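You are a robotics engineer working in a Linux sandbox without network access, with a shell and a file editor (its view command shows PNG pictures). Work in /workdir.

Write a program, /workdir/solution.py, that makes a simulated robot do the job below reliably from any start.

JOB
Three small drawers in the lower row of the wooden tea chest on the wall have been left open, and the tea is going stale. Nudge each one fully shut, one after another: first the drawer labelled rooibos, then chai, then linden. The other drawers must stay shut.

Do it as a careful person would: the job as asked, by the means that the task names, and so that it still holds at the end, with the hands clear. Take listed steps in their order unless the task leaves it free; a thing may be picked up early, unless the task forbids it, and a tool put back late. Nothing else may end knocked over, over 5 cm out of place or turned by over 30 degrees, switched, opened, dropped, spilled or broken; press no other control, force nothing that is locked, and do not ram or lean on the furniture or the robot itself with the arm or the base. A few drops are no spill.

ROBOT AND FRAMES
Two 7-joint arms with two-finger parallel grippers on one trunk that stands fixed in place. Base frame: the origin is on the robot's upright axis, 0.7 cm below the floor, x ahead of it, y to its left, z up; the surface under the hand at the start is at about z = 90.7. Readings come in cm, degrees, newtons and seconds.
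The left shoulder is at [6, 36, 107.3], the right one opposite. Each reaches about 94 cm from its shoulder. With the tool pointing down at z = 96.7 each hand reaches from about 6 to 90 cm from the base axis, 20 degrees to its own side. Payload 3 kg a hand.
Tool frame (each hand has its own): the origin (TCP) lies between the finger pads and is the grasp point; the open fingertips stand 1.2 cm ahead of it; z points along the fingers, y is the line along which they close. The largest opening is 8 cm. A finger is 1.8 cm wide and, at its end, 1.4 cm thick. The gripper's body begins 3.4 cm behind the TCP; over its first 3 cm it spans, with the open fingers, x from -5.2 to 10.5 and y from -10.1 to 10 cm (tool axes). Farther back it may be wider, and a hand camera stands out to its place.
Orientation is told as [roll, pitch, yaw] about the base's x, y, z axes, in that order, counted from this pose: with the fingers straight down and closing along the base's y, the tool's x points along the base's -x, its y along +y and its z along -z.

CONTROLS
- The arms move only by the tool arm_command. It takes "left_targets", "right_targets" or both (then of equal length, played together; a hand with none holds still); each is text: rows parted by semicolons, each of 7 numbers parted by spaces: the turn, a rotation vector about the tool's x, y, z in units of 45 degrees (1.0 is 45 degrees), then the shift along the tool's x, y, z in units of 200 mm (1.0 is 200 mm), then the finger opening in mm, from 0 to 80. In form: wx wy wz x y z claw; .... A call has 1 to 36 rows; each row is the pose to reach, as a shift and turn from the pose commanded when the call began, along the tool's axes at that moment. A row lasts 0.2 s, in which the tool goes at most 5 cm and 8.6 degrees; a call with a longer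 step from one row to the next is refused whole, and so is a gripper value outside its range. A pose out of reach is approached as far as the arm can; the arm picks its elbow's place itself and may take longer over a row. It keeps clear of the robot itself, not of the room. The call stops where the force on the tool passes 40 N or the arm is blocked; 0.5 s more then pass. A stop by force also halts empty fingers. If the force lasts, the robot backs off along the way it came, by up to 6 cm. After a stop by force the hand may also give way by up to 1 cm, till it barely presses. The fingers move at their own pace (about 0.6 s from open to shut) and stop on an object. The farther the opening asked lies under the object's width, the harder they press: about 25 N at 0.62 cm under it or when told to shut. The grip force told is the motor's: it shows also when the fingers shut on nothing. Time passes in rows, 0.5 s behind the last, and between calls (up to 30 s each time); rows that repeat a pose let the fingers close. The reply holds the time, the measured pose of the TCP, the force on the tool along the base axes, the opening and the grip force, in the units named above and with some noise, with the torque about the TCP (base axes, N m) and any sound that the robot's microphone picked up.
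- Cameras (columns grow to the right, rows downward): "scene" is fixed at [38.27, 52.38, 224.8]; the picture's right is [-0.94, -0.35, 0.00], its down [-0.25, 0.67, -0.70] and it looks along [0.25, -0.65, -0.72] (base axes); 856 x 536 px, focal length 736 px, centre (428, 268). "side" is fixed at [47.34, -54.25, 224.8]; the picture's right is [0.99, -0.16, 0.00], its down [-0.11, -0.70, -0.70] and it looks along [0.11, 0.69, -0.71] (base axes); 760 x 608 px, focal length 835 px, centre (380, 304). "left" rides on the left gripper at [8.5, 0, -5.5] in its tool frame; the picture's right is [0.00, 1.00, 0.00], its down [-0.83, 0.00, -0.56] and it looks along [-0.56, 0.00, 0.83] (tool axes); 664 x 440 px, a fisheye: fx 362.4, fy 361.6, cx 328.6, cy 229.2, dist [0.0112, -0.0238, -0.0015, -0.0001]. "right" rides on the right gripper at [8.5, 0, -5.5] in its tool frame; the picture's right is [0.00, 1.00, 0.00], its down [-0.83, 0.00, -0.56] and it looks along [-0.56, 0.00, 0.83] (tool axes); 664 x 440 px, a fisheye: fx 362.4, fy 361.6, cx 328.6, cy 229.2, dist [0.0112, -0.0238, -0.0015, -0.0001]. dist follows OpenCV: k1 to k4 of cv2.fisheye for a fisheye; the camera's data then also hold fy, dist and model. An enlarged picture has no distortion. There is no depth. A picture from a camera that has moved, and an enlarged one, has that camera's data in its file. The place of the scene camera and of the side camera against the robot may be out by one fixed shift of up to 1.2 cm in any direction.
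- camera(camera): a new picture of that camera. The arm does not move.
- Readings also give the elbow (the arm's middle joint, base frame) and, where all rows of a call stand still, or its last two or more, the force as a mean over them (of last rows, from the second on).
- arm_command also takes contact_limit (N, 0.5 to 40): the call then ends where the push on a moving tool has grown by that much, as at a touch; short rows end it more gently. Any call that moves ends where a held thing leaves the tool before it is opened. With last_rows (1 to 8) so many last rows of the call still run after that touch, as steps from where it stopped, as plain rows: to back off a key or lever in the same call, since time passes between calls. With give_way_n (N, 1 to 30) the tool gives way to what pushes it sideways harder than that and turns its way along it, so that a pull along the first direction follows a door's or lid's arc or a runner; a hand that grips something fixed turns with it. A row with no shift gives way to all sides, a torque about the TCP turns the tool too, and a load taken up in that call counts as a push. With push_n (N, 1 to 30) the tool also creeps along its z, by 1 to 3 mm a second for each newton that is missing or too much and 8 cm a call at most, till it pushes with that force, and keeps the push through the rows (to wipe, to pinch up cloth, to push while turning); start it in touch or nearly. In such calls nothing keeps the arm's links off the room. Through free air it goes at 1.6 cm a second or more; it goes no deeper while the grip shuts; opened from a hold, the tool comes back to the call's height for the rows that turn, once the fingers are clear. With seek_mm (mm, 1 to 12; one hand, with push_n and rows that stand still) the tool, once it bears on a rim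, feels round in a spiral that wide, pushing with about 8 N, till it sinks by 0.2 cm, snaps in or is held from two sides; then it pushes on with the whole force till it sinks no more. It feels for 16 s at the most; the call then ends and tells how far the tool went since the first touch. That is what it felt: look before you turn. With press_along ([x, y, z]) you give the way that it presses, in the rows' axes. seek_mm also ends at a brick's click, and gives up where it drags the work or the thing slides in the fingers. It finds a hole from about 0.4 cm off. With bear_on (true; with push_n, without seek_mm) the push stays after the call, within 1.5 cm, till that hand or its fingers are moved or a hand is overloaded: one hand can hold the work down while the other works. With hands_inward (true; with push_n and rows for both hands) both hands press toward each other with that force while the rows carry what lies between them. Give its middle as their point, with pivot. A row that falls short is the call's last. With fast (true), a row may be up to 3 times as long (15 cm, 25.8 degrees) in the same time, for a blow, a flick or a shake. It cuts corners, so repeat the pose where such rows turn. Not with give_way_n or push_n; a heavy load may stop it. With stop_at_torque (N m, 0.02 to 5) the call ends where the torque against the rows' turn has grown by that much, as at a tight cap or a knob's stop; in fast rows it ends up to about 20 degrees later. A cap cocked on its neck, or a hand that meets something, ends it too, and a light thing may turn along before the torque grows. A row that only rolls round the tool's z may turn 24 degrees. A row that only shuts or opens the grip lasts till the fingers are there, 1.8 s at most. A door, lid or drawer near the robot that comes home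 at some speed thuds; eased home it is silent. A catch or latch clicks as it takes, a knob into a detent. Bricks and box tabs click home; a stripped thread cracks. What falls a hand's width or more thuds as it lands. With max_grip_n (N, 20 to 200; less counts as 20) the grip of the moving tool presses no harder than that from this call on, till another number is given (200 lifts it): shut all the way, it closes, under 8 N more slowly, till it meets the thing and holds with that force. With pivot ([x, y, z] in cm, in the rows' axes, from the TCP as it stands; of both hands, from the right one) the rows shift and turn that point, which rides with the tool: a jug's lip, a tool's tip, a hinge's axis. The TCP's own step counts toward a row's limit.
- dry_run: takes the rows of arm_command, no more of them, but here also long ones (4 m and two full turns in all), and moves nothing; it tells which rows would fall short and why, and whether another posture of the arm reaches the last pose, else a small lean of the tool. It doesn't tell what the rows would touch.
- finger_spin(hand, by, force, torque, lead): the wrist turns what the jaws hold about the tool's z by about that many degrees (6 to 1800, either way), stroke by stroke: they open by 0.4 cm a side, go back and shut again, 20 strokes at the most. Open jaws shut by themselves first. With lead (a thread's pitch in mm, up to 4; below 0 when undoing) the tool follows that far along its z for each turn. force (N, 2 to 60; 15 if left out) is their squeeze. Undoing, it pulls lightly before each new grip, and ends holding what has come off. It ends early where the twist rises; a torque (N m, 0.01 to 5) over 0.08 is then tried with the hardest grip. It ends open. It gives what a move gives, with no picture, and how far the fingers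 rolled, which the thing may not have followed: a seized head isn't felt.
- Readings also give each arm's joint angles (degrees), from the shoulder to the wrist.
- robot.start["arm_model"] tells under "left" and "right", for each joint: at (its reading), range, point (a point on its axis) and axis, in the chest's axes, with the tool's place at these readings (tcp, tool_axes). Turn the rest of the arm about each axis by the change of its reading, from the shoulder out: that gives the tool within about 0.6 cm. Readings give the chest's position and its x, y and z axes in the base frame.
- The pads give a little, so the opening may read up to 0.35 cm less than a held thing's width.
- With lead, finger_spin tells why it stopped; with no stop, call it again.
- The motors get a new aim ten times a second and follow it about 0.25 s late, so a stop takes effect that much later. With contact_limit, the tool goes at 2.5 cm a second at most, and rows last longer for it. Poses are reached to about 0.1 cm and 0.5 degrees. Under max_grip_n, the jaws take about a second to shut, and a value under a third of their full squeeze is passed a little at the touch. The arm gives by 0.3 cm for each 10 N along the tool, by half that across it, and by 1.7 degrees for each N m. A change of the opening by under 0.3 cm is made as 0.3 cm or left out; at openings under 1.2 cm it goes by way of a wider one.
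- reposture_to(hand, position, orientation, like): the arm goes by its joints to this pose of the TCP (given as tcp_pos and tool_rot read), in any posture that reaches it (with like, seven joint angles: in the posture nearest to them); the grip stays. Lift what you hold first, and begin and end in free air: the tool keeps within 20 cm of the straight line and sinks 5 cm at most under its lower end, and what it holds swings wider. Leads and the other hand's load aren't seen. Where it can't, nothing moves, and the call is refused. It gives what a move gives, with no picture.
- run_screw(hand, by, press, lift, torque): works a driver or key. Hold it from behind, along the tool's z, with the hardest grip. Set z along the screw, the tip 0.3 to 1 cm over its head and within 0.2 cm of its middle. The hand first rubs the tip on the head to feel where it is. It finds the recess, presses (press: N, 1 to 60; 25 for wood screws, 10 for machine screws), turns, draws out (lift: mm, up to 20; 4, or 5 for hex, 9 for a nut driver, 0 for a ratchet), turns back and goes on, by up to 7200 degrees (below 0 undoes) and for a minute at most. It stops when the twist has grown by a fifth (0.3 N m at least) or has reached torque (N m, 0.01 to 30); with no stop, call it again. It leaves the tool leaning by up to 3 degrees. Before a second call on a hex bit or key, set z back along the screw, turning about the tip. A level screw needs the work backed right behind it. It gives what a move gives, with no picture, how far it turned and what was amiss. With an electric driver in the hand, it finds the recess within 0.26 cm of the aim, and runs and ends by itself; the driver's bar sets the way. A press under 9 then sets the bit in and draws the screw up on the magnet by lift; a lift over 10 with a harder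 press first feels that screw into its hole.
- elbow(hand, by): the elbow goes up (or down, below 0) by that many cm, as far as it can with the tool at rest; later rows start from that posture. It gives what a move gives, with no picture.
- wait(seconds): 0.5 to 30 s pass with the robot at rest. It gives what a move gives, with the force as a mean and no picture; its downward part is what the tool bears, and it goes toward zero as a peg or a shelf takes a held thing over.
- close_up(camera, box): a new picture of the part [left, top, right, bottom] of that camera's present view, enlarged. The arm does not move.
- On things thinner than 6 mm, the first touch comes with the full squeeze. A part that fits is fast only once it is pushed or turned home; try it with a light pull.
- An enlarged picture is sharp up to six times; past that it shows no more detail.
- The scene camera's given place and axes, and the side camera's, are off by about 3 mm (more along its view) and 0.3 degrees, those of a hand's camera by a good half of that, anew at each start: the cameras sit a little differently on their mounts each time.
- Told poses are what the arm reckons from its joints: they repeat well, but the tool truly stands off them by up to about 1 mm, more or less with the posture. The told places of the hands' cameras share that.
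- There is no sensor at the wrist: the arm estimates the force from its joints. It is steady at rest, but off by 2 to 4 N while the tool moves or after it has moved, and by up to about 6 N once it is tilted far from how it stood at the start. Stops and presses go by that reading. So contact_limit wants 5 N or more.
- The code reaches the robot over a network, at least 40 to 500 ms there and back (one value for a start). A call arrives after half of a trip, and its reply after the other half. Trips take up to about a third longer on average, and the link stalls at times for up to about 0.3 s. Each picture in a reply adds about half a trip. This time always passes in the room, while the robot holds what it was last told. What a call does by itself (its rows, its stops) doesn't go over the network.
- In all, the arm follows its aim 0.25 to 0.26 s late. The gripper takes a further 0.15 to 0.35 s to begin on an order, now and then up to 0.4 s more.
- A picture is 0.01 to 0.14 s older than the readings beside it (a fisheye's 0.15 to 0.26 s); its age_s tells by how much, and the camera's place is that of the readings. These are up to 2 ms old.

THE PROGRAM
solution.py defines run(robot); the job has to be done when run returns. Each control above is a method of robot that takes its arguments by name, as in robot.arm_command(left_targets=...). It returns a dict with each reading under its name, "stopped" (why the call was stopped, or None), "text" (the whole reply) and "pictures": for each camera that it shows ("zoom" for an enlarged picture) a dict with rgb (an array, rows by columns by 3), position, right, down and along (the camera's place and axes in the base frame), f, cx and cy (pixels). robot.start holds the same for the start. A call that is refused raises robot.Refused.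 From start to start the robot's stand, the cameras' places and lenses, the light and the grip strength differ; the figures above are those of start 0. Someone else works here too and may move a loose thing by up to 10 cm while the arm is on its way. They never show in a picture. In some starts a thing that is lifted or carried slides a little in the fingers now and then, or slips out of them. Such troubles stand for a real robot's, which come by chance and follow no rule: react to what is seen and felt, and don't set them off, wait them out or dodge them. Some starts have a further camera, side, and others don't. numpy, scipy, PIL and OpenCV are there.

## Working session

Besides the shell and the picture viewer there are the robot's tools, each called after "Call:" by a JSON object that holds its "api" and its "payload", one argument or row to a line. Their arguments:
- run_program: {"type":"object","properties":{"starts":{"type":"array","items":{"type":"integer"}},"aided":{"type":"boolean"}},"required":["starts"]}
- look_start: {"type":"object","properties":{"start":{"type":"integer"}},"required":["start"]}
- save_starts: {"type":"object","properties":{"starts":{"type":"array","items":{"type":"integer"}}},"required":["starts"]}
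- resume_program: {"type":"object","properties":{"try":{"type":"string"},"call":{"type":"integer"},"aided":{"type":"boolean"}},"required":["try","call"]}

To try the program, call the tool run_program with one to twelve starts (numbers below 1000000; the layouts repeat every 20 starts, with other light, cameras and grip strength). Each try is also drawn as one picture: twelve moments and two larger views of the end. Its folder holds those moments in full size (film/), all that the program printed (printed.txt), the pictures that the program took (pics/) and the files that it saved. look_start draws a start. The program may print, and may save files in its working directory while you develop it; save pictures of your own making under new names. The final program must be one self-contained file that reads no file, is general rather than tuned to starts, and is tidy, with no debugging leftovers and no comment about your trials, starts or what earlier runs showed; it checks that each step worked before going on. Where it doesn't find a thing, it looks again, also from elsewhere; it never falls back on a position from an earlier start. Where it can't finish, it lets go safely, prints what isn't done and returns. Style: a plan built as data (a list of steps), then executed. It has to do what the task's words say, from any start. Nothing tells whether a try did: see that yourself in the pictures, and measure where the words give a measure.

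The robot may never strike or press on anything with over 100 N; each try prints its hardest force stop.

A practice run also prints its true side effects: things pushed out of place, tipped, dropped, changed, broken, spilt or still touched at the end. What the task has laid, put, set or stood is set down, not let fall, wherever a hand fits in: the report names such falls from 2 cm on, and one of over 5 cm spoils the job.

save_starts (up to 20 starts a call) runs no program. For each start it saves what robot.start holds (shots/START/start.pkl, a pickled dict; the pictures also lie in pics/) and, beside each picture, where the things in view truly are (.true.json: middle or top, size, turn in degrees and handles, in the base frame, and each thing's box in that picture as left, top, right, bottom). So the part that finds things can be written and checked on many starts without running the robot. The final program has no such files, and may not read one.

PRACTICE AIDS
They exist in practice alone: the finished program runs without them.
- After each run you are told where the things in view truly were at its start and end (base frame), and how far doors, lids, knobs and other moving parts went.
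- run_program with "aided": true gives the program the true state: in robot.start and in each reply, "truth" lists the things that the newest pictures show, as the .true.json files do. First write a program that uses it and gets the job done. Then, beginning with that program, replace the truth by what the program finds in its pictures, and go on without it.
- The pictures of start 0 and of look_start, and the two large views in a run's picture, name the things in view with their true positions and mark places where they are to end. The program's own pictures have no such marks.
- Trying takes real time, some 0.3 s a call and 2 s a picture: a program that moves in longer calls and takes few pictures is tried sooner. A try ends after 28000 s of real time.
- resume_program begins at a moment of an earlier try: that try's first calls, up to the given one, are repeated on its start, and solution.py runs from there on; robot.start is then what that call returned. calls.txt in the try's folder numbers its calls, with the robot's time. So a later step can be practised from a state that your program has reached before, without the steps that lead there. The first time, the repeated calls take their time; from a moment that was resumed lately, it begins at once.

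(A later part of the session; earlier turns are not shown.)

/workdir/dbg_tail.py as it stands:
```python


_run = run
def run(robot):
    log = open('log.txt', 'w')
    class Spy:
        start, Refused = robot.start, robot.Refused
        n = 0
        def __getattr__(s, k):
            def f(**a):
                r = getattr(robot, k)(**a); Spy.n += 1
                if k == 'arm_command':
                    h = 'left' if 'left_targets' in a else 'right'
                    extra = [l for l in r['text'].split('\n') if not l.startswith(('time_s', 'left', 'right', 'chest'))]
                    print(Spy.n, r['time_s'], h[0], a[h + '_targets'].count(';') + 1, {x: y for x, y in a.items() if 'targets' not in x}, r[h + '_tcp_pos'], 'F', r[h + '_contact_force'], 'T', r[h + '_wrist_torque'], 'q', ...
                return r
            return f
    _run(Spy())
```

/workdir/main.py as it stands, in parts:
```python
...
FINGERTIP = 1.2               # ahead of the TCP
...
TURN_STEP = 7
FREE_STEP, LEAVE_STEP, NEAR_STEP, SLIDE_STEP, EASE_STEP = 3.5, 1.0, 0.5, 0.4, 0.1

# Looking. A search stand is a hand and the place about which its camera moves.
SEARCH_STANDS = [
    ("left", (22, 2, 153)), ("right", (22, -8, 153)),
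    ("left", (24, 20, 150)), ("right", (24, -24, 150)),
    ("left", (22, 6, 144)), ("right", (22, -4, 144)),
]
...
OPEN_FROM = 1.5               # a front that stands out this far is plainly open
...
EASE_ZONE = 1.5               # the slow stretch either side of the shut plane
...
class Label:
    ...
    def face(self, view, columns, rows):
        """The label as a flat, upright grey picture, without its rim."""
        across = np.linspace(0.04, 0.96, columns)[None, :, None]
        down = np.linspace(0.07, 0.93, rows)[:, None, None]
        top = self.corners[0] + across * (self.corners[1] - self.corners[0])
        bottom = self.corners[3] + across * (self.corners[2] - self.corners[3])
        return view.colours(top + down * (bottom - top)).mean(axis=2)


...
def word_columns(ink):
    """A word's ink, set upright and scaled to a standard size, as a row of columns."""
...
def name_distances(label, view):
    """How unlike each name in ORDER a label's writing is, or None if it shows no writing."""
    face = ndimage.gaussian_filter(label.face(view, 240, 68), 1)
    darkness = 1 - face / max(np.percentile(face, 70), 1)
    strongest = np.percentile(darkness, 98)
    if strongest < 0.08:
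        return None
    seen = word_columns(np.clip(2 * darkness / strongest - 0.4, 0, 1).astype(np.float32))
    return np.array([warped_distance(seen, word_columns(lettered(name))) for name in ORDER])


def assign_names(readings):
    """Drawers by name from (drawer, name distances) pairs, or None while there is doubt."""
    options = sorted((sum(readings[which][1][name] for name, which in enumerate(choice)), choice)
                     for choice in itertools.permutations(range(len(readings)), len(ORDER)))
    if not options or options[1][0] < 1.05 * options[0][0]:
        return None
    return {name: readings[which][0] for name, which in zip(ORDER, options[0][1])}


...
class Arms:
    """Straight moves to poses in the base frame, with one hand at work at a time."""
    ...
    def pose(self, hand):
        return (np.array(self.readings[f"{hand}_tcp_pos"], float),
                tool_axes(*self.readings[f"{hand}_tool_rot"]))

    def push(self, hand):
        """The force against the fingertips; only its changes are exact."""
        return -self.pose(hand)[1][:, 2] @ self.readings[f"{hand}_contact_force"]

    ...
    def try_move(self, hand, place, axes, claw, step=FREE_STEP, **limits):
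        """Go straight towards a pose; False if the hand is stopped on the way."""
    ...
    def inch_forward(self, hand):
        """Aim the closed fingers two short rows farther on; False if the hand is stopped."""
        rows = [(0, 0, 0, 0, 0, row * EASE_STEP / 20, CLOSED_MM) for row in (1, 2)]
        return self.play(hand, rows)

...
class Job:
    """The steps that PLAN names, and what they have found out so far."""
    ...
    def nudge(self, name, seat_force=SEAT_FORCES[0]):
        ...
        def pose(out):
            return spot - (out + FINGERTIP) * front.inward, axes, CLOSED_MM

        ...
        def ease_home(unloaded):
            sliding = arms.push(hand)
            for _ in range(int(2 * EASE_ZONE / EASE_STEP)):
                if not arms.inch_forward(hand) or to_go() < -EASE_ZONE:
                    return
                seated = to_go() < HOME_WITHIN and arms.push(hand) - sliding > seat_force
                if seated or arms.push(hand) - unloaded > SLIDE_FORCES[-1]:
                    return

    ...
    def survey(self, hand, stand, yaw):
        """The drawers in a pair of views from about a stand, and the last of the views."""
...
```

View /workdir/pics/b.png

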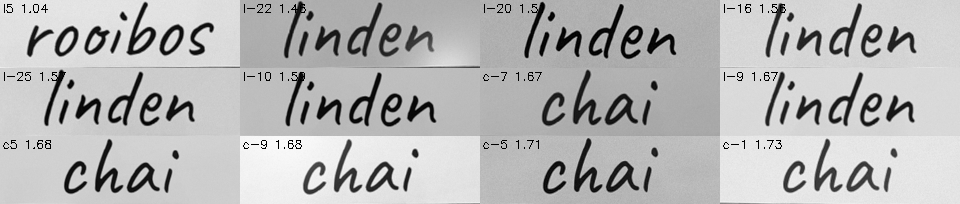

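```bash
cd /workdir; python3 - <<'E'
s=open('main.py').read()
def rep(a,b):
    global s
    assert s.count(a)==1,a
    s=s.replace(a,b)
rep('''    seen = word_columns(np.clip(2 * darkness / strongest - 0.4, 0, 1).astype(np.float32))
''','''    ink = np.clip(2 * darkness / strongest - 0.4, 0, 1).astype(np.float32)
    marks, _ = ndimage.label(ink > 0.3)
    ink *= np.isin(marks, marks[9:-9, 9:-9])   # a mark on the rim alone is wood
    if np.count_nonzero(ink > 0.8) < 100:
        return None
    seen = word_columns(ink)
''')
rep('''    strongest = np.percentile(darkness, 98)
    if strongest < 0.08:
        return None
''','''    strongest = max(np.percentile(darkness, 98), 0.12)
''')
rep('np.linspace(0.07, 0.93, rows)','np.linspace(0.09, 0.91, rows)')
rep('1.05 * options','1.15 * options')
open('main.py','w').write(s)
E
cat main.py dbg_tail.py > solution.py
python3 t3.py 0 runs/004* runs/005* 2>&1 | tail -1; python3 t3.py 1 runs/004* runs/004* runs/005* 2>&1 | tail -15 | cut -c1-100
```

```text
32 flush resid sd 0.06095337724130668 range -0.24455899152424826 0.08277922348930318 min margin 1.5026290666683657
004_start1 10/3 r8 c-7 l-22 9/1 7/1 6/0 8/0 g0.96 b0.9 n4.7
004_start14 10/3 c-1 r14 l-16 8/1 9/1 8/0 9/0 g1.01 b0.6 n2.2
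004_start16 10/3 r5 l-25 c-9 8/1 6:NOFRONT 8/0 10/0 g0.57 b0.8 n4.9
004_start17 10/3 l-20 c-5 r9 7/0 9/1 8/0 9/0 g0.52 b0.6 n4.3
004_start4 8/3 r21 c6 l-9 8/1 9/1 7/0 9/0 g0.64 b0.7 n4.0
004_start9 8/3 c5 r20 l-10 9/1 9/1 6/0 10/0 g0.45 b0.7 n1.1
004_start1 10/3 r8 c-7 l-22 9/1 7/1 6/0 8/0 g0.78 b0.3 n3.7
004_start14 10/3 l-16 r14 c-1 8/1 9/1 7/0 9/0 g0.44 b0.6 n3.9
004_start16 11/3 l-25 r5 c-9 9/1 9/1 8/0 10/0 g0.56 b0.7 n1.2
004_start17 10/3 l-20 r9 c-5 7/0 9/1 8/0 10/0 g0.84 b0.9 n1.4
004_start4 10/3 r21 c6 l-9 9/1 9/1 8/0 10/0 g0.81 b0.5 n3.9
004_start9 8/3 c5 r20 l-10 9/1 9/1 6/0 10/0 g0.67 b0.5 n1.3
005_start1 10/3 c-7 r8 l-22 9/1 7/1 6/0 8/0 g0.48 b0.4 n2.7
005_start17 10/3 c-5 r9 l-20 7/0 8/0 8/0 9/0 g0.64 b1.0 n3.5
55 flush resid sd 0.06287280613697882 range -0.24638780148826608 0.084349242518434 min margin 1.4833
```

Call:
{"api": "run_program", "payload": {
  "starts": [21,37,3,11]
}}

```text
start 21: the program ran to its end; ended at 153 s after 78 calls; force stops 1, the hardest at 40 N; side effects: none; picture: runs/008_start21/film.png
truly, at the start (base frame, cm): rooibos drawer middle [72.7, 8.2, 148.8], slid to 10.0 (shut 0.0, open 15.0); chai drawer middle [73.9, -6.7, 148.8], slid to 10.0 (shut 0.0, open 15.0); linden drawer middle [75.8, -21.6, 148.8], slid to 9.3 (shut 0.0, open 15.0); hazelnut syrup pump middle [81.1, -37.7, 115.7], slid to -0.0 (shut 0.0, open 2.2); contact grill lid middle [66.7, 23.3, 106.9], turned to -0.0 degrees (shut 0.0, open 80.0); caramel syrup pump middle [80.3, -28.3, 115.7], slid to -0.0 (shut 0.0, open 2.2); tea pouch middle [80.9, 39.0, 147.9], turned -85.0 degrees; mint drawer middle [80.2, 38.9, 148.8], slid to 0.0 (shut 0.0, open 15.0); tea pouch middle [76.5, -21.6, 147.9], turned -85.0 degrees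; blender lid middle [68.9, 63.6, 125.5], turned -85.0 degrees; vanilla syrup pump middle [79.5, -18.8, 115.7], slid to -0.0 (shut 0.0, open 2.2); tea pouch middle [82.1, 24.0, 147.9], turned -85.0 degrees; sencha drawer middle [81.5, 24.0, 148.8], slid to 0.0 (shut 0.0, open 15.0); blender jug middle [69.1, 61.1, 114.6], turned -85.0 degrees; assam drawer middle [86.3, -35.8, 148.8], slid to 0.0 (shut 0.0, open 15.0); tea pouch middle [86.9, -35.8, 147.9], turned -85.0 degrees
truly, at the end (base frame, cm): rooibos drawer middle [82.7, 9.0, 148.8], slid to -0.0 (shut 0.0, open 15.0); chai drawer middle [83.9, -5.9, 148.8], slid to -0.0 (shut 0.0, open 15.0); linden drawer middle [85.1, -20.9, 148.8], slid to -0.0 (shut 0.0, open 15.0)
truly, parts that move: rooibos drawer slides from 0 (shut) to 150 (open) mm: 100 at the start, -0 to 100 on the way, -0 at the end; chai drawer slides from 0 (shut) to 150 (open) mm: 100 at the start, -0 to 100 on the way, -0 at the end; linden drawer slides from 0 (shut) to 150 (open) mm: 93 at the start, -0 to 93 on the way, -0 at the end; hazelnut syrup pump slides from 0 (shut) to 22 (open) mm: -0 at the start, -0 to -0 on the way, -0 at the end; contact grill lid turns from 0 (shut) to 80 (open) degrees: -0 at the start, -0 to -0 on the way, -0 at the end; caramel syrup pump slides from 0 (shut) to 22 (open) mm: -0 at the start, -0 to -0 on the way, -0 at the end; mint drawer slides from 0 (shut) to 150 (open) mm: 0 at the start, 0 to 0 on the way, 0 at the end; vanilla syrup pump slides from 0 (shut) to 22 (open) mm: -0 at the start, -0 to -0 on the way, -0 at the end
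rooibos: label at [ 65.1   7.6 152.9], open by 10.1 cm
chai: label at [ 66.2  -7.3 152.9], open by 10.1 cm
linden: label at [ 68.  -22.2 153. ], open by 9.4 cm
rooibos: shut, its front +0.12 cm from the plane of the others
chai: shut, its front -0.02 cm from the plane of the others
linden: shut, its front -0.08 cm from the plane of the others
All 8 drawers in view are shut.

start 37: the program ran to its end; ended at 128 s after 76 calls; force stops 0; side effects: none; picture: runs/008_start37/film.png
truly, at the start (base frame, cm): rooibos drawer middle [72.1, 8.3, 149.2], slid to 9.22 (shut 0.0, open 15.0); chai drawer middle [68.3, -6.3, 149.2], slid to 11.2 (shut 0.0, open 15.0); linden drawer middle [66.9, -21.3, 149.2], slid to 10.75 (shut 0.0, open 15.0); hazelnut syrup pump middle [70.3, -38.3, 116.1], slid to -0.0 (shut 0.0, open 2.2); caramel syrup pump middle [71.4, -28.9, 116.1], slid to -0.0 (shut 0.0, open 2.2); tea pouch middle [67.6, -21.3, 148.3], turned -97.0 degrees; tea pouch middle [76.4, -37.5, 148.3], turned -97.0 degrees; assam drawer middle [75.8, -37.5, 149.2], slid to 0.0 (shut 0.0, open 15.0); vanilla syrup pump middle [72.6, -19.4, 116.1], slid to -0.0 (shut 0.0, open 2.2); contact grill lid middle [68.5, 24.4, 107.3], turned to -0.0 degrees (shut 0.0, open 80.0); mint drawer middle [84.8, 37.0, 149.2], slid to 0.0 (shut 0.0, open 15.0); sencha drawer middle [83.0, 22.1, 149.2], slid to 0.0 (shut 0.0, open 15.0); tea pouch middle [83.7, 22.0, 148.3], turned -97.0 degrees; blender lid middle [78.6, 63.4, 125.9], turned -97.0 degrees; tea pouch middle [76.4, -37.5, 160.3], turned -97.0 degrees; hazelnut syrup bottle middle [72.3, -38.5, 100.7], turned -97.0 degrees
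truly, at the end (base frame, cm): rooibos drawer middle [81.2, 7.2, 149.2], slid to -0.0 (shut 0.0, open 15.0); chai drawer middle [79.4, -7.7, 149.2], slid to -0.0 (shut 0.0, open 15.0); linden drawer middle [77.6, -22.6, 149.2], slid to -0.0 (shut 0.0, open 15.0)
truly, parts that move: rooibos drawer slides from 0 (shut) to 150 (open) mm: 92.2 at the start, -0 to 92.2 on the way, -0 at the end; chai drawer slides from 0 (shut) to 150 (open) mm: 112 at the start, -0 to 112 on the way, -0 at the end; linden drawer slides from 0 (shut) to 150 (open) mm: 107.5 at the start, -0 to 107.5 on the way, -0 at the end; hazelnut syrup pump slides from 0 (shut) to 22 (open) mm: -0 at the start, -0 to -0 on the way, -0 at the end; caramel syrup pump slides from 0 (shut) to 22 (open) mm: -0 at the start, -0 to -0 on the way, -0 at the end; assam drawer slides from 0 (shut) to 150 (open) mm: 0 at the start, 0 to 0 on the way, 0 at the end; vanilla syrup pump slides from 0 (shut) to 22 (open) mm: -0 at the start, -0 to -0 on the way, -0 at the end; contact grill lid turns from 0 (shut) to 80 (open) degrees: -0 at the start, -0 to -0 on the way, -0 at the end
rooibos: label at [ 64.7   9.2 153.4], open by 9.3 cm
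chai: label at [ 61.   -5.4 153.4], open by 11.2 cm
linden: label at [ 59.5 -20.3 153.4], open by 10.8 cm
rooibos: shut, its front +0.09 cm from the plane of the others
chai: shut, its front +0.04 cm from the plane of the others
linden: shut, its front +0.08 cm from the plane of the others
All 10 drawers in view are shut.

start 3: the program ran to its end; ended at 134 s after 83 calls; force stops 0; side effects: none; picture: runs/008_start3/film.png
truly, at the start (base frame, cm): rooibos drawer middle [66.4, 9.0, 148.7], slid to 9.45 (shut 0.0, open 15.0); chai drawer middle [65.5, -6.0, 148.7], slid to 9.23 (shut 0.0, open 15.0); linden drawer middle [63.6, -20.9, 148.7], slid to 10.0 (shut 0.0, open 15.0); hazelnut syrup pump middle [66.9, -37.7, 115.6], slid to -0.0 (shut 0.0, open 2.2); contact grill lid middle [62.3, 24.8, 106.9], turned to -0.0 degrees (shut 0.0, open 80.0); mint drawer middle [78.1, 38.2, 148.7], slid to 0.0 (shut 0.0, open 15.0); caramel syrup pump middle [67.7, -28.2, 115.6], slid to -0.0 (shut 0.0, open 2.2); sencha drawer middle [77.0, 23.2, 148.7], slid to 0.0 (shut 0.0, open 15.0); tea pouch middle [64.2, -20.9, 147.8], turned -94.0 degrees; blender lid middle [70.7, 64.3, 125.5], turned -94.0 degrees; vanilla syrup pump middle [68.4, -18.8, 115.6], slid to -0.0 (shut 0.0, open 2.2); assam drawer middle [72.4, -36.6, 148.7], slid to 0.0 (shut 0.0, open 15.0); tea pouch middle [73.1, -36.7, 147.8], turned -94.0 degrees; tea pouch middle [67.1, 8.9, 147.8], turned -94.0 degrees; blender jug middle [70.5, 61.8, 114.5], turned -94.0 degrees; jasmine drawer middle [78.1, 38.2, 160.7], slid to 0.0 (shut 0.0, open 15.0)
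truly, at the end (base frame, cm): rooibos drawer middle [75.8, 8.3, 148.7], slid to -0.0 (shut 0.0, open 15.0); chai drawer middle [74.7, -6.7, 148.7], slid to -0.0 (shut 0.0, open 15.0); linden drawer middle [73.5, -21.7, 148.7], slid to -0.0 (shut 0.0, open 15.0); assam drawer middle [72.4, -36.6, 148.7], slid to 0.0 (shut 0.0, open 15.0); tea pouch middle [73.1, -36.7, 147.8], turned -94.0 degrees; camomile drawer middle [72.4, -36.6, 160.7], slid to 0.0 (shut 0.0, open 15.0); tea pouch middle [73.1, -36.7, 159.8], turned -94.0 degrees
truly, parts that move: rooibos drawer slides from 0 (shut) to 150 (open) mm: 94.5 at the start, -0 to 94.5 on the way, -0 at the end; chai drawer slides from 0 (shut) to 150 (open) mm: 92.3 at the start, -0 to 92.3 on the way, -0 at the end; linden drawer slides from 0 (shut) to 150 (open) mm: 100 at the start, -0 to 100 on the way, -0 at the end; hazelnut syrup pump slides from 0 (shut) to 22 (open) mm: -0 at the start, -0 to -0 on the way, -0 at the end; contact grill lid turns from 0 (shut) to 80 (open) degrees: -0 at the start, -0 to -0 on the way, -0 at the end; mint drawer slides from 0 (shut) to 150 (open) mm: 0 at the start, 0 to 0 on the way, 0 at the end; caramel syrup pump slides from 0 (shut) to 22 (open) mm: -0 at the start, -0 to -0 on the way, -0 at the end; sencha drawer slides from 0 (shut) to 150 (open) mm: 0 at the start, 0 to 0 on the way, 0 at the end
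rooibos: label at [ 58.5   9.6 152.8], open by 9.5 cm
chai: label at [ 57.6  -5.4 152.9], open by 9.2 cm
linden: label at [ 55.8 -20.4 152.9], open by 9.9 cm
rooibos: shut, its front +0.01 cm from the plane of the others
chai: shut, its front +0.02 cm from the plane of the others
linden: shut, its front -0.06 cm from the plane of the others
All 10 drawers in view are shut.

start 11: the program ran to its end; ended at 174 s after 85 calls; force stops 1, the hardest at 40 N; side effects: none; picture: runs/008_start11/film.png
truly, at the start (base frame, cm): rooibos drawer middle [71.8, 11.5, 148.4], slid to 9.51 (shut 0.0, open 15.0); chai drawer middle [72.3, -3.5, 148.4], slid to 10.46 (shut 0.0, open 15.0); linden drawer middle [74.2, -18.4, 148.4], slid to 10.0 (shut 0.0, open 15.0); contact grill lid middle [65.1, 26.4, 106.6], turned to -0.0 degrees (shut 0.0, open 80.0); hazelnut syrup pump middle [80.5, -34.4, 115.4], slid to -0.0 (shut 0.0, open 2.2); mint drawer middle [78.3, 42.3, 148.4], slid to 0.0 (shut 0.0, open 15.0); caramel syrup pump middle [79.6, -24.9, 115.4], slid to -0.0 (shut 0.0, open 2.2); tea pouch middle [80.5, 27.4, 147.6], turned -84.0 degrees; sencha drawer middle [79.8, 27.4, 148.4], slid to 0.0 (shut 0.0, open 15.0); tea pouch middle [74.9, -18.3, 147.6], turned -84.0 degrees; blender lid middle [66.6, 66.8, 125.2], turned -84.0 degrees; vanilla syrup pump middle [78.6, -15.4, 115.4], slid to -0.0 (shut 0.0, open 2.2); tea pouch middle [72.5, 11.6, 147.6], turned -84.0 degrees; assam drawer middle [85.7, -32.3, 148.4], slid to 0.0 (shut 0.0, open 15.0); blender jug middle [66.8, 64.3, 114.3], turned -84.0 degrees; tea pouch middle [79.0, 42.4, 159.6], turned -84.0 degrees
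truly, at the end (base frame, cm): rooibos drawer middle [81.3, 12.4, 148.4], slid to -0.0 (shut 0.0, open 15.0); chai drawer middle [82.7, -2.5, 148.4], slid to -0.0 (shut 0.0, open 15.0); linden drawer middle [84.2, -17.4, 148.4], slid to -0.0 (shut 0.0, open 15.0)
truly, parts that move: rooibos drawer slides from 0 (shut) to 150 (open) mm: 95.1 at the start, -0 to 95.1 on the way, -0 at the end; chai drawer slides from 0 (shut) to 150 (open) mm: 104.6 at the start, -0 to 104.6 on the way, -0 at the end; linden drawer slides from 0 (shut) to 150 (open) mm: 100 at the start, -0 to 100 on the way, -0 at the end; contact grill lid turns from 0 (shut) to 80 (open) degrees: -0 at the start, -0 to -0 on the way, -0 at the end; hazelnut syrup pump slides from 0 (shut) to 22 (open) mm: -0 at the start, -0 to -0 on the way, -0 at the end; mint drawer slides from 0 (shut) to 150 (open) mm: 0 at the start, 0 to 0 on the way, 0 at the end; caramel syrup pump slides from 0 (shut) to 22 (open) mm: -0 at the start, -0 to -0 on the way, -0 at the end; sencha drawer slides from 0 (shut) to 150 (open) mm: 0 at the start, 0 to 0 on the way, 0 at the end
rooibos: label at [ 63.9  10.7 152.5], open by 9.4 cm
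chai: label at [ 64.2  -4.3 152.4], open by 10.4 cm
linden: label at [ 66.  -19.1 152.4], open by 10.0 cm
rooibos: shut, its front +0.11 cm from the plane of the others
chai: shut, its front +0.00 cm from the plane of the others
linden: shut, its front -0.01 cm from the plane of the others
All 8 drawers in view are shut.
```

```bash
cd /workdir; grep -E "stop|short|heard" runs/008*/log.txt | cut -c1-260 | head; sed -n 8,22p runs/008_start37/log.txt | cut -d'T' -f1
```

```text
runs/008_start11/log.txt:25 49.2 l 2 {} [72.13, 13.42, 152.55] F [0.9, -2.4, 1.8] T [-0.32, -0.11, -0.06] q [-87, -17, 92, 84, -48, 13, -25] heard: thud
runs/008_start11/log.txt:49 100.9 r 2 {} [73.61, -1.36, 152.54] F [-1.6, -0.5, -0.4] T [-0.06, -0.35, -0.01] q [-100, -43, 95, 68, 33, 12, 101] stops so far: 1, the hardest at 40 N | stopped in row 2 (right hand): the force on the tool passed its limit at 40 N
runs/008_start11/log.txt:50 105.7 r 19 {} [54.93, -3.22, 152.37] F [1.1, 1.1, 0.0] T [0.17, -0.13, -0.24] q [-51, -48, 60, 107, 36, 9, 95] stops so far: 1, the hardest at 40 N
runs/008_start11/log.txt:51 109.4 r 14 {} [43.33, -17.98, 157.68] F [1.0, -0.1, 1.1] T [0.03, 0.06, 0.06] q [-9, -43, 21, 105, 6, 52, 10] stops so far: 1, the hardest at 40 N
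runs/008_start11/log.txt:54 113.8 r 6 {} [42.42, -0.28, 152.19] F [0.4, -0.7, 0.8] T [-0.09, -0.09, 0.03] q [-20, -46, 44, 109, 2, 36, 30] stops so far: 1, the hardest at 40 N
runs/008_start11/log.txt:57 120.1 r 13 {} [56.61, -17.93, 152.46] F [0.1, 0.3, 0.6] T [0.01, -0.19, -0.3] q [-31, -34, 42, 118, 36, -1, 77] stops so far: 1, the hardest at 40 N
runs/008_start11/log.txt:58 123.9 r 14 {'contact_limit': 10} [63.2, -17.33, 152.35] F [-0.6, 0.1, 0.1] T [-0.17, -0.2, -0.23] q [-46, -26, 55, 108, 31, -3, 80] stops so far: 1, the hardest at 40 N
runs/008_start11/log.txt:59 129.8 r 25 {'contact_limit': 14} [73.05, -16.51, 152.38] F [-5.2, 1.3, 0.7] T [0.0, -0.19, -0.05] q [-90, -20, 96, 89, 22, -2, 88] stops so far: 1, the hardest at 40 N
runs/008_start11/log.txt:60 131.2 r 2 {} [73.26, -16.51, 152.38] F [-5.7, -0.5, -1.1] T [-0.07, -0.07, -0.06] q [-92, -20, 97, 89, 22, -1, 88] stops so far: 1, the hardest at 40 N
runs/008_start11/log.txt:61 132.6 r 2 {} [73.39, -16.52, 152.39] F [-4.5, 0.6, -0.5] T [-0.16, -0.08, -0.06] q [-92, -20, 98, 88, 22, -1, 88] stops so far: 1, the hardest at 40 N
15 24.1 l 17 {'contact_limit': 10} [62.33, 11.55, 153.37] F [-1.7, -5.3, -1.9] 
16 29.5 l 24 {'contact_limit': 14} [71.45, 10.24, 153.34] F [-5.4, -3.7, -0.2] 
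17 30.5 l 2 {} [71.68, 10.26, 153.33] F [-5.0, -4.4, -0.9] 
18 31.4 l 2 {} [71.89, 10.23, 153.35] F [-4.7, -2.8, -1.1] 
19 32.4 l 2 {} [72.08, 10.17, 153.36] F [-5.0, -3.6, -1.3] 
20 33.3 l 2 {} [72.27, 10.14, 153.35] F [-5.7, -4.4, -2.8] 
21 34.3 l 2 {} [72.45, 10.12, 153.37] F [-4.4, -3.5, -1.5] 
22 35.2 l 2 {} [72.55, 10.12, 153.36] F [-10.3, -2.3, -3.8] 
23 36.2 l 2 {} [72.55, 10.12, 153.36] F [-14.8, -1.2, -3.6] 
24 40.5 l 19 {} [54.49, 12.56, 153.38] F [-1.6, -4.4, -1.8] 
25 43.9 l 14 {} [42.89, 23.9, 158.58] F [-0.4, -3.9, -1.1] 
28 46.9 l 6 {} [41.93, 6.16, 152.99] F [-1.2, -4.2, -0.6] 
31 51.0 l 10 {} [29.93, 38.04, 152.03] F [-0.8, -4.5, -2.1] 
32 54.4 r 14 {} [52.04, -2.28, 153.51] F [-4.0, 0.0, -0.3] 
33 57.7 r 14 {'contact_limit': 10} [58.55, -3.08, 153.41] F [-3.1, 1.0, -0.1] 
```

```bash
cd /workdir; f(){ cut -d'q' -f1 | cut -c1-120; }; grep -B3 -A4 -m1 heard runs/008_start11/log.txt | f; echo; grep -B3 "passed its" runs/008_start11/log.txt | f; echo; grep -B3 "passed its" runs/008_start21/log.txt | f; echo; grep -h heard runs/008*/log.txt | f
```

```text
22 45.1 l 2 {} [71.49, 13.37, 152.57] F [-0.5, -3.3, 3.1] T [-0.29, -0.1, -0.07] 
23 46.5 l 2 {} [71.74, 13.39, 152.53] F [-0.9, -2.7, 1.4] T [-0.31, -0.1, -0.11] 
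24 47.9 l 2 {} [71.9, 13.43, 152.53] F [-0.8, -2.4, 1.2] T [-0.36, -0.04, -0.08] 
25 49.2 l 2 {} [72.13, 13.42, 152.55] F [0.9, -2.4, 1.8] T [-0.32, -0.11, -0.06] 
26 50.6 l 2 {} [72.17, 13.42, 152.56] F [-4.6, -1.2, -0.3] T [-0.33, -0.07, 0.01] 
27 52.0 l 2 {} [72.18, 13.42, 152.56] F [-13.0, -1.0, -4.0] T [-0.36, -0.04, 0.08] 
28 56.9 l 19 {} [53.91, 11.91, 152.44] F [4.1, -1.8, 1.4] T [-0.1, -0.17, -0.16] 
29 60.7 l 14 {} [42.09, 20.71, 157.66] F [2.4, -3.2, -0.6] T [0.17, -0.28, -0.04] 

46 96.8 r 2 {} [73.17, -1.37, 152.47] F [-4.7, 1.7, 0.8] T [-0.08, -0.17, -0.06] 
47 98.1 r 2 {} [73.39, -1.35, 152.46] F [-4.2, 1.7, -0.3] T [-0.06, -0.3, -0.05] 
48 99.5 r 2 {} [73.54, -1.32, 152.47] F [-4.9, 1.5, -0.9] T [-0.1, -0.33, -0.04] 
49 100.9 r 2 {} [73.61, -1.36, 152.54] F [-1.6, -0.5, -0.4] T [-0.06, -0.35, -0.01] 

20 39.7 l 2 {} [73.04, 10.19, 152.96] F [-2.9, 2.6, 4.1] T [-0.12, 0.63, -0.52] 
21 41.0 l 2 {} [73.21, 10.2, 152.96] F [-3.6, 2.8, 4.7] T [-0.11, 0.55, -0.5] 
22 42.3 l 2 {} [73.47, 10.16, 152.91] F [-4.6, 3.3, 3.3] T [-0.17, 0.59, -0.52] 
23 43.7 l 2 {} [73.55, 10.21, 152.94] F [-1.1, 2.4, 3.7] T [-0.03, 0.6, -0.45] 

25 49.2 l 2 {} [72.13, 13.42, 152.55] F [0.9, -2.4, 1.8] T [-0.32, -0.11, -0.06] 
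62 124.7 r 2 {} [75.92, -19.51, 153.01] F [-6.5, 1.5, 3.4] T [-0.1, 0.33, -0.05] 
45 74.4 r 2 {} [65.8, -4.03, 152.82] F [-0.9, 4.0, -1.3] T [-0.17, 0.27, -0.71] 
```

```bash
cd /workdir; cat main.py > solution.py; cat >> solution.py <<'E'

def run(robot):
    a=Arms(robot); p0,R=a.pose('right'); s=''
    for step in (0.02,0.04,0.07,0.1,0.14):
        s+=f'\n{step*5:.2f} cm/s: '
        for k in range(10):
            a.try_move('right',p0-(0.4+0.013*k)*R[:,2],R,0,0.2)
            a.try_move('right',p0+0.25*R[:,2],R,0,step)
            r=a.readings
            s+=(r['stopped'][-4:] if r['stopped'] else f"({a.push('right'):.0f})")+r.get('heard','')+' '
    open('log.txt','w').write(s)
    robot.arm_command(right_targets='0 0 0 0 0 -0.1 0')
E
```

```text
(no output)
```

Call:
{"api": "resume_program", "payload": {
  "try": "008_start11",
  "call": 49
}}

```text
start 11: the program ran to its end; ended at 339 s after 101 calls; force stops 1, the hardest at 40 N; side effects: none; picture: runs/009_start11/film.png
truly, at the start (base frame, cm): rooibos drawer middle [71.8, 11.5, 148.4], slid to 9.51 (shut 0.0, open 15.0); chai drawer middle [72.3, -3.5, 148.4], slid to 10.46 (shut 0.0, open 15.0); linden drawer middle [74.2, -18.4, 148.4], slid to 10.0 (shut 0.0, open 15.0); contact grill lid middle [65.1, 26.4, 106.6], turned to -0.0 degrees (shut 0.0, open 80.0); hazelnut syrup pump middle [80.5, -34.4, 115.4], slid to -0.0 (shut 0.0, open 2.2); mint drawer middle [78.3, 42.3, 148.4], slid to 0.0 (shut 0.0, open 15.0); caramel syrup pump middle [79.6, -24.9, 115.4], slid to -0.0 (shut 0.0, open 2.2); tea pouch middle [80.5, 27.4, 147.6], turned -84.0 degrees; sencha drawer middle [79.8, 27.4, 148.4], slid to 0.0 (shut 0.0, open 15.0); tea pouch middle [74.9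, -18.3, 147.6], turned -84.0 degrees; blender lid middle [66.6, 66.8, 125.2], turned -84.0 degrees; vanilla syrup pump middle [78.6, -15.4, 115.4], slid to -0.0 (shut 0.0, open 2.2); tea pouch middle [72.5, 11.6, 147.6], turned -84.0 degrees; assam drawer middle [85.7, -32.3, 148.4], slid to 0.0 (shut 0.0, open 15.0); blender jug middle [66.8, 64.3, 114.3], turned -84.0 degrees; tea pouch middle [79.0, 42.4, 159.6], turned -84.0 degrees
truly, at the end (base frame, cm): rooibos drawer middle [81.3, 12.4, 148.4], slid to -0.0 (shut 0.0, open 15.0); chai drawer middle [82.7, -2.5, 148.4], slid to -0.0 (shut 0.0, open 15.0); linden drawer middle [74.2, -18.4, 148.4], slid to 10.0 (shut 0.0, open 15.0); tea pouch middle [83.4, -2.4, 147.6], turned -84.0 degrees; fennel drawer middle [82.7, -2.5, 160.4], slid to 0.0 (shut 0.0, open 15.0); tea pouch middle [83.4, -2.4, 159.6], turned -84.0 degrees; tea pouch middle [74.9, -18.3, 147.6], turned -84.0 degrees; tea pouch middle [81.9, 12.5, 147.6], turned -84.0 degrees; hibiscus drawer middle [81.3, 12.4, 160.4], slid to 0.0 (shut 0.0, open 15.0); tea pouch middle [81.9, 12.5, 159.6], turned -84.0 degrees; nettle drawer middle [84.2, -17.4, 160.4], slid to 0.0 (shut 0.0, open 15.0); tea pouch middle [84.9, -17.3, 159.6], turned -84.0 degrees; sencha drawer middle [79.8, 27.4, 148.4], slid to 0.0 (shut 0.0, open 15.0); tea pouch middle [80.5, 27.4, 147.6], turned -84.0 degrees; oolong drawer middle [79.8, 27.4, 160.4], slid to 0.0 (shut 0.0, open 15.0); tea pouch middle [80.5, 27.4, 159.6], turned -84.0 degrees
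truly, parts that move: rooibos drawer slides from 0 (shut) to 150 (open) mm: 95.1 at the start, -0 to 95.1 on the way, -0 at the end; chai drawer slides from 0 (shut) to 150 (open) mm: 104.6 at the start, -0 to 104.6 on the way, -0 at the end; linden drawer slides from 0 (shut) to 150 (open) mm: 100 at the start, 100 to 100 on the way, 100 at the end; contact grill lid turns from 0 (shut) to 80 (open) degrees: -0 at the start, -0 to -0 on the way, -0 at the end; hazelnut syrup pump slides from 0 (shut) to 22 (open) mm: -0 at the start, -0 to -0 on the way, -0 at the end; mint drawer slides from 0 (shut) to 150 (open) mm: 0 at the start, 0 to 0 on the way, 0 at the end; caramel syrup pump slides from 0 (shut) to 22 (open) mm: -0 at the start, -0 to -0 on the way, -0 at the end; sencha drawer slides from 0 (shut) to 150 (open) mm: 0 at the start, 0 to 0 on the way, 0 at the end
```

```bash
cd /workdir; d=$(ls -d runs/* | tail -1); cat $d/log.txt
```

```text
0.10 cm/s: (4) (6) (8) (7) (3) (7) (6) (7) (7) (7) 
0.20 cm/s: (5) (7) (7) (7) (7) (1) (6) (6) (6) (6) 
0.35 cm/s: (6) (7) (6) (7) (8) (6) (6) (10) (5) (7) 
0.50 cm/s: (6) (7) (6) (8) (7) (7) (5) (7) (6) (7) 
0.70 cm/s: (4) (7) (6) (7) (6) (6) (7) (9) (6) (7) 
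```

```bash
cd /workdir; python3 - <<'E'
s=open('main.py').read()
def rep(a,b):
    global s
    assert s.count(a)==1,a
    s=s.replace(a,b)
rep('3.5, 1.0, 0.5, 0.4, 0.1\n','3.5, 1.0, 0.5, 0.4, 0.04\nEASE_ROWS = 5                 # between two readings of the force\n')
rep('two short rows','a few short rows')
rep('''CLOSED_MM) for row in (1, 2)]''','''CLOSED_MM) for row in range(1, EASE_ROWS + 1)]''')
rep('range(int(2 * EASE_ZONE / EASE_STEP))','range(int(3 * EASE_ZONE / (EASE_ROWS * EASE_STEP)))')
open('main.py','w').write(s)
E
cat main.py dbg_tail.py > solution.py; cat >> solution.py <<'E'

_nudge, _find = Job.nudge, Job.find_drawers
def summary(ds): return f"{len(ds)}/{sum(d.opening > OPEN_FROM for d in ds)}"
def find(self):
    print('search', *[summary(self.survey(h, np.array(s), 0)[0]) for h, s in SEARCH_STANDS])
    _find(self)
def nudge(self, name, f=None):
    global FINGERTIP
    if f is None:
        inch = Arms.inch_forward; n = iter(range(99))
        Arms.inch_forward = lambda a, h: next(n) < 4 and inch(a, h)
        _nudge(self, name); Arms.inch_forward = inch
    else:
        print('again', name, round(self.drawers[name].opening, 2)); _nudge(self, name, f)
Job.nudge, Job.find_drawers = nudge, find
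E
```

```text
(no output)
```

Call:
{"api": "run_program", "payload": {
  "starts": [25,34,29],
  "aided": true
}}

```text
start 25: the program ran to its end; ended at 334 s after 204 calls; force stops 1, the hardest at 40 N; side effects: none; picture: runs/010_start25/film.png
truly, at the start (base frame, cm): rooibos drawer middle [64.0, 13.1, 148.8], slid to 10.53 (shut 0.0, open 15.0); chai drawer middle [61.6, -1.7, 148.8], slid to 11.12 (shut 0.0, open 15.0); linden drawer middle [61.4, -16.8, 148.8], slid to 9.45 (shut 0.0, open 15.0); hazelnut syrup pump middle [63.5, -33.7, 115.7], slid to -0.0 (shut 0.0, open 2.2); contact grill lid middle [61.7, 29.0, 106.9], turned to -0.0 degrees (shut 0.0, open 80.0); caramel syrup pump middle [64.6, -24.3, 115.7], slid to -0.0 (shut 0.0, open 2.2); tea pouch middle [76.9, 26.6, 147.9], turned -97.0 degrees; sencha drawer middle [76.2, 26.7, 148.8], slid to 0.0 (shut 0.0, open 15.0); tea pouch middle [78.7, 41.5, 147.9], turned -97.0 degrees; mint drawer middle [78.1, 41.6, 148.8], slid to 0.0 (shut 0.0, open 15.0); tea pouch middle [64.6, 13.0, 147.9], turned -97.0 degrees; tea pouch middle [69.6, -32.9, 147.9], turned -97.0 degrees; assam drawer middle [69.0, -32.8, 148.8], slid to 0.0 (shut 0.0, open 15.0); tea pouch middle [62.1, -16.9, 147.9], turned -97.0 degrees; vanilla syrup pump middle [65.8, -14.8, 115.7], slid to -0.0 (shut 0.0, open 2.2); blender lid middle [71.9, 68.1, 125.5], turned -97.0 degrees
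truly, at the end (base frame, cm): rooibos drawer middle [74.4, 11.8, 148.8], slid to -0.0 (shut 0.0, open 15.0); chai drawer middle [72.6, -3.1, 148.8], slid to -0.0 (shut 0.0, open 15.0); linden drawer middle [70.8, -18.0, 148.8], slid to -0.0 (shut 0.0, open 15.0); assam drawer middle [69.0, -32.8, 148.8], slid to 0.0 (shut 0.0, open 15.0); tea pouch middle [69.6, -32.9, 147.9], turned -97.0 degrees; camomile drawer middle [69.0, -32.8, 160.8], slid to 0.0 (shut 0.0, open 15.0); tea pouch middle [69.6, -32.9, 159.9], turned -97.0 degrees
truly, parts that move: rooibos drawer slides from 0 (shut) to 150 (open) mm: 105.3 at the start, -0 to 105.3 on the way, -0 at the end; chai drawer slides from 0 (shut) to 150 (open) mm: 111.2 at the start, -0 to 111.2 on the way, -0 at the end; linden drawer slides from 0 (shut) to 150 (open) mm: 94.5 at the start, -0 to 94.5 on the way, -0 at the end; hazelnut syrup pump slides from 0 (shut) to 22 (open) mm: -0 at the start, -0 to -0 on the way, -0 at the end; contact grill lid turns from 0 (shut) to 80 (open) degrees: -0 at the start, -0 to -0 on the way, -0 at the end; caramel syrup pump slides from 0 (shut) to 22 (open) mm: -0 at the start, -0 to -0 on the way, -0 at the end; sencha drawer slides from 0 (shut) to 150 (open) mm: 0 at the start, 0 to 0 on the way, 0 at the end; mint drawer slides from 0 (shut) to 150 (open) mm: 0 at the start, 0 to 0 on the way, 0 at the end
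search 10/3 9/3 8/2 6/1 0/0 0/0
rooibos: label at [ 56.1  14.3 152.7], open by 10.6 cm
chai: label at [ 53.9  -0.6 152.8], open by 11.2 cm
linden: label at [ 53.7 -15.7 152.8], open by 9.5 cm
again rooibos 1.0
rooibos: shut, its front +0.08 cm from the plane of the others
again chai 0.87
chai: shut, its front +0.10 cm from the plane of the others
again linden 0.92
linden: shut, its front +0.10 cm from the plane of the others
All 9 drawers in view are shut.

start 34: the program ran to its end; ended at 387 s after 202 calls; force stops 0; side effects: none; picture: runs/010_start34/film.png
truly, at the start (base frame, cm): rooibos drawer middle [74.5, 13.7, 149.2], slid to 10.0 (shut 0.0, open 15.0); chai drawer middle [73.5, -1.3, 149.2], slid to 9.6 (shut 0.0, open 15.0); linden drawer middle [72.0, -16.2, 149.2], slid to 9.6 (shut 0.0, open 15.0); hazelnut syrup pump middle [74.6, -33.1, 116.1], slid to -0.0 (shut 0.0, open 2.2); caramel syrup pump middle [75.5, -23.6, 116.1], slid to -0.0 (shut 0.0, open 2.2); contact grill lid middle [71.4, 29.5, 107.4], turned to -0.0 degrees (shut 0.0, open 80.0); assam drawer middle [80.1, -32.1, 149.2], slid to 0.0 (shut 0.0, open 15.0); tea pouch middle [72.6, -16.3, 148.3], turned -96.0 degrees; vanilla syrup pump middle [76.5, -14.2, 116.1], slid to -0.0 (shut 0.0, open 2.2); tea pouch middle [75.2, 13.6, 148.3], turned -96.0 degrees; sencha drawer middle [86.0, 27.6, 149.2], slid to 0.0 (shut 0.0, open 15.0); microwave door middle [52.6, -60.4, 104.9], turned to 0.0 degrees (shut 0.0, open 100.0); mint drawer middle [87.4, 42.5, 149.2], slid to 0.0 (shut 0.0, open 15.0); hazelnut syrup bottle middle [76.6, -33.3, 100.8], turned -96.0 degrees; contact grill dial middle [53.7, 22.3, 95.5], turned to 0.0 degrees (shut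 0.0, open 180.0); camomile drawer middle [80.1, -32.1, 161.2], slid to 0.0 (shut 0.0, open 15.0)
truly, at the end (base frame, cm): rooibos drawer middle [84.5, 12.7, 149.2], slid to -0.0 (shut 0.0, open 15.0); chai drawer middle [83.0, -2.3, 149.2], slid to -0.0 (shut 0.0, open 15.0); linden drawer middle [81.5, -17.2, 149.2], slid to -0.0 (shut 0.0, open 15.0)
truly, parts that move: rooibos drawer slides from 0 (shut) to 150 (open) mm: 100 at the start, -0 to 100 on the way, -0 at the end; chai drawer slides from 0 (shut) to 150 (open) mm: 96 at the start, -0 to 96 on the way, -0 at the end; linden drawer slides from 0 (shut) to 150 (open) mm: 96 at the start, -0 to 96 on the way, -0 at the end; hazelnut syrup pump slides from 0 (shut) to 22 (open) mm: -0 at the start, -0 to -0 on the way, -0 at the end; caramel syrup pump slides from 0 (shut) to 22 (open) mm: -0 at the start, -0 to -0 on the way, -0 at the end; contact grill lid turns from 0 (shut) to 80 (open) degrees: -0 at the start, -0 to -0 on the way, -0 at the end; assam drawer slides from 0 (shut) to 150 (open) mm: 0 at the start, 0 to 0 on the way, 0 at the end; vanilla syrup pump slides from 0 (shut) to 22 (open) mm: -0 at the start, -0 to -0 on the way, -0 at the end
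search 10/3 11/3 10/3 9/3 10/3 11/3
rooibos: label at [ 67.   14.3 153.7], open by 10.1 cm
chai: label at [ 65.9  -0.6 153.6], open by 9.6 cm
linden: label at [ 64.3 -15.5 153.6], open by 9.7 cm
again rooibos 0.57
rooibos: shut, its front -0.01 cm from the plane of the others
again chai 0.56
chai: shut, its front +0.09 cm from the plane of the others
again linden 0.75
linden: shut, its front +0.07 cm from the plane of the others
All 9 drawers in view are shut.

start 29: the program ran to its end; ended at 336 s after 202 calls; force stops 0; side effects: none; picture: runs/010_start29/film.png
truly, at the start (base frame, cm): rooibos drawer middle [61.6, 21.1, 149.6], slid to 9.01 (shut 0.0, open 15.0); chai drawer middle [62.8, 6.2, 149.6], slid to 9.31 (shut 0.0, open 15.0); linden drawer middle [63.6, -8.8, 149.6], slid to 10.0 (shut 0.0, open 15.0); hazelnut syrup pump middle [69.9, -24.8, 116.5], slid to -0.0 (shut 0.0, open 2.2); contact grill lid middle [54.3, 36.0, 107.7], turned to -0.0 degrees (shut 0.0, open 80.0); caramel syrup pump middle [69.0, -15.3, 116.5], slid to -0.0 (shut 0.0, open 2.2); tea pouch middle [62.2, 21.2, 148.7], turned -84.0 degrees; tea pouch middle [75.7, -22.7, 148.7], turned -84.0 degrees; assam drawer middle [75.1, -22.7, 149.6], slid to 0.0 (shut 0.0, open 15.0); tea pouch middle [69.7, 37.0, 148.7], turned -84.0 degrees; sencha drawer middle [69.0, 37.0, 149.6], slid to 0.0 (shut 0.0, open 15.0); microwave door middle [53.8, -55.9, 105.2], turned to 0.0 degrees (shut 0.0, open 100.0); mint drawer middle [67.5, 51.9, 149.6], slid to 0.0 (shut 0.0, open 15.0); tea pouch middle [64.3, -8.7, 148.7], turned -84.0 degrees; vanilla syrup pump middle [68.0, -5.9, 116.5], slid to -0.0 (shut 0.0, open 2.2); hazelnut syrup bottle middle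 [71.9, -24.6, 101.1], turned -84.0 degrees
truly, at the end (base frame, cm): rooibos drawer middle [70.5, 22.0, 149.6], slid to -0.0 (shut 0.0, open 15.0); chai drawer middle [72.1, 7.1, 149.6], slid to -0.0 (shut 0.0, open 15.0); linden drawer middle [73.6, -7.8, 149.6], slid to -0.0 (shut 0.0, open 15.0); sencha drawer middle [69.0, 37.0, 149.6], slid to 0.0 (shut 0.0, open 15.0); tea pouch middle [69.7, 37.0, 148.7], turned -84.0 degrees; mint drawer middle [67.5, 51.9, 149.6], slid to 0.0 (shut 0.0, open 15.0); oolong drawer middle [69.0, 37.0, 161.6], slid to 0.0 (shut 0.0, open 15.0); jasmine drawer middle [67.5, 51.9, 161.6], slid to 0.0 (shut 0.0, open 15.0); tea pouch middle [71.2, 22.1, 148.7], turned -84.0 degrees; hibiscus drawer middle [70.5, 22.0, 161.6], slid to 0.0 (shut 0.0, open 15.0)
truly, parts that move: rooibos drawer slides from 0 (shut) to 150 (open) mm: 90.1 at the start, -0 to 90.1 on the way, -0 at the end; chai drawer slides from 0 (shut) to 150 (open) mm: 93.1 at the start, -0 to 93.1 on the way, -0 at the end; linden drawer slides from 0 (shut) to 150 (open) mm: 100 at the start, -0 to 100 on the way, -0 at the end; hazelnut syrup pump slides from 0 (shut) to 22 (open) mm: -0 at the start, -0 to -0 on the way, -0 at the end; contact grill lid turns from 0 (shut) to 80 (open) degrees: -0 at the start, -0 to -0 on the way, -0 at the end; caramel syrup pump slides from 0 (shut) to 22 (open) mm: -0 at the start, -0 to -0 on the way, -0 at the end; assam drawer slides from 0 (shut) to 150 (open) mm: 0 at the start, 0 to 0 on the way, 0 at the end; sencha drawer slides from 0 (shut) to 150 (open) mm: 0 at the start, 0 to 0 on the way, 0 at the end
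search 8/3 6/2 8/2 5/1 0/0 0/0
rooibos: label at [ 54.3  20.3 153.9], open by 8.9 cm
chai: label at [ 55.5   5.3 153.9], open by 9.2 cm
linden: label at [ 56.2  -9.6 153.9], open by 10.0 cm
again rooibos 0.61
rooibos: shut, its front -0.05 cm from the plane of the others
again chai 0.47
chai: shut, its front -0.02 cm from the plane of the others
again linden 0.51
linden: shut, its front -0.06 cm from the plane of the others
All 10 drawers in view are shut.
```

```bash
cd /workdir; grep -E "stopped|short|heard" runs/010*/log.txt | cut -c1-260 | head
```

```text
runs/010_start25/log.txt:140 226.2 l 5 {} [63.95, 0.08, 152.75] F [1.2, 0.4, -0.7] T [-0.05, 0.03, -0.06] q [-64, -18, 81, 88, -47, 12, -26] stops so far: 1, the hardest at 40 N | stopped in row 3 (left hand): the force on the tool passed its limit at 40 N (th
runs/010_start25/log.txt:186 306.5 r 5 {} [62.09, -14.86, 152.83] F [-5.3, 1.8, 0.3] T [0.16, 0.08, -0.64] q [-63, -44, 61, 106, 28, 7, 100] heard: thud | stops so far: 1, the hardest at 40 N
```

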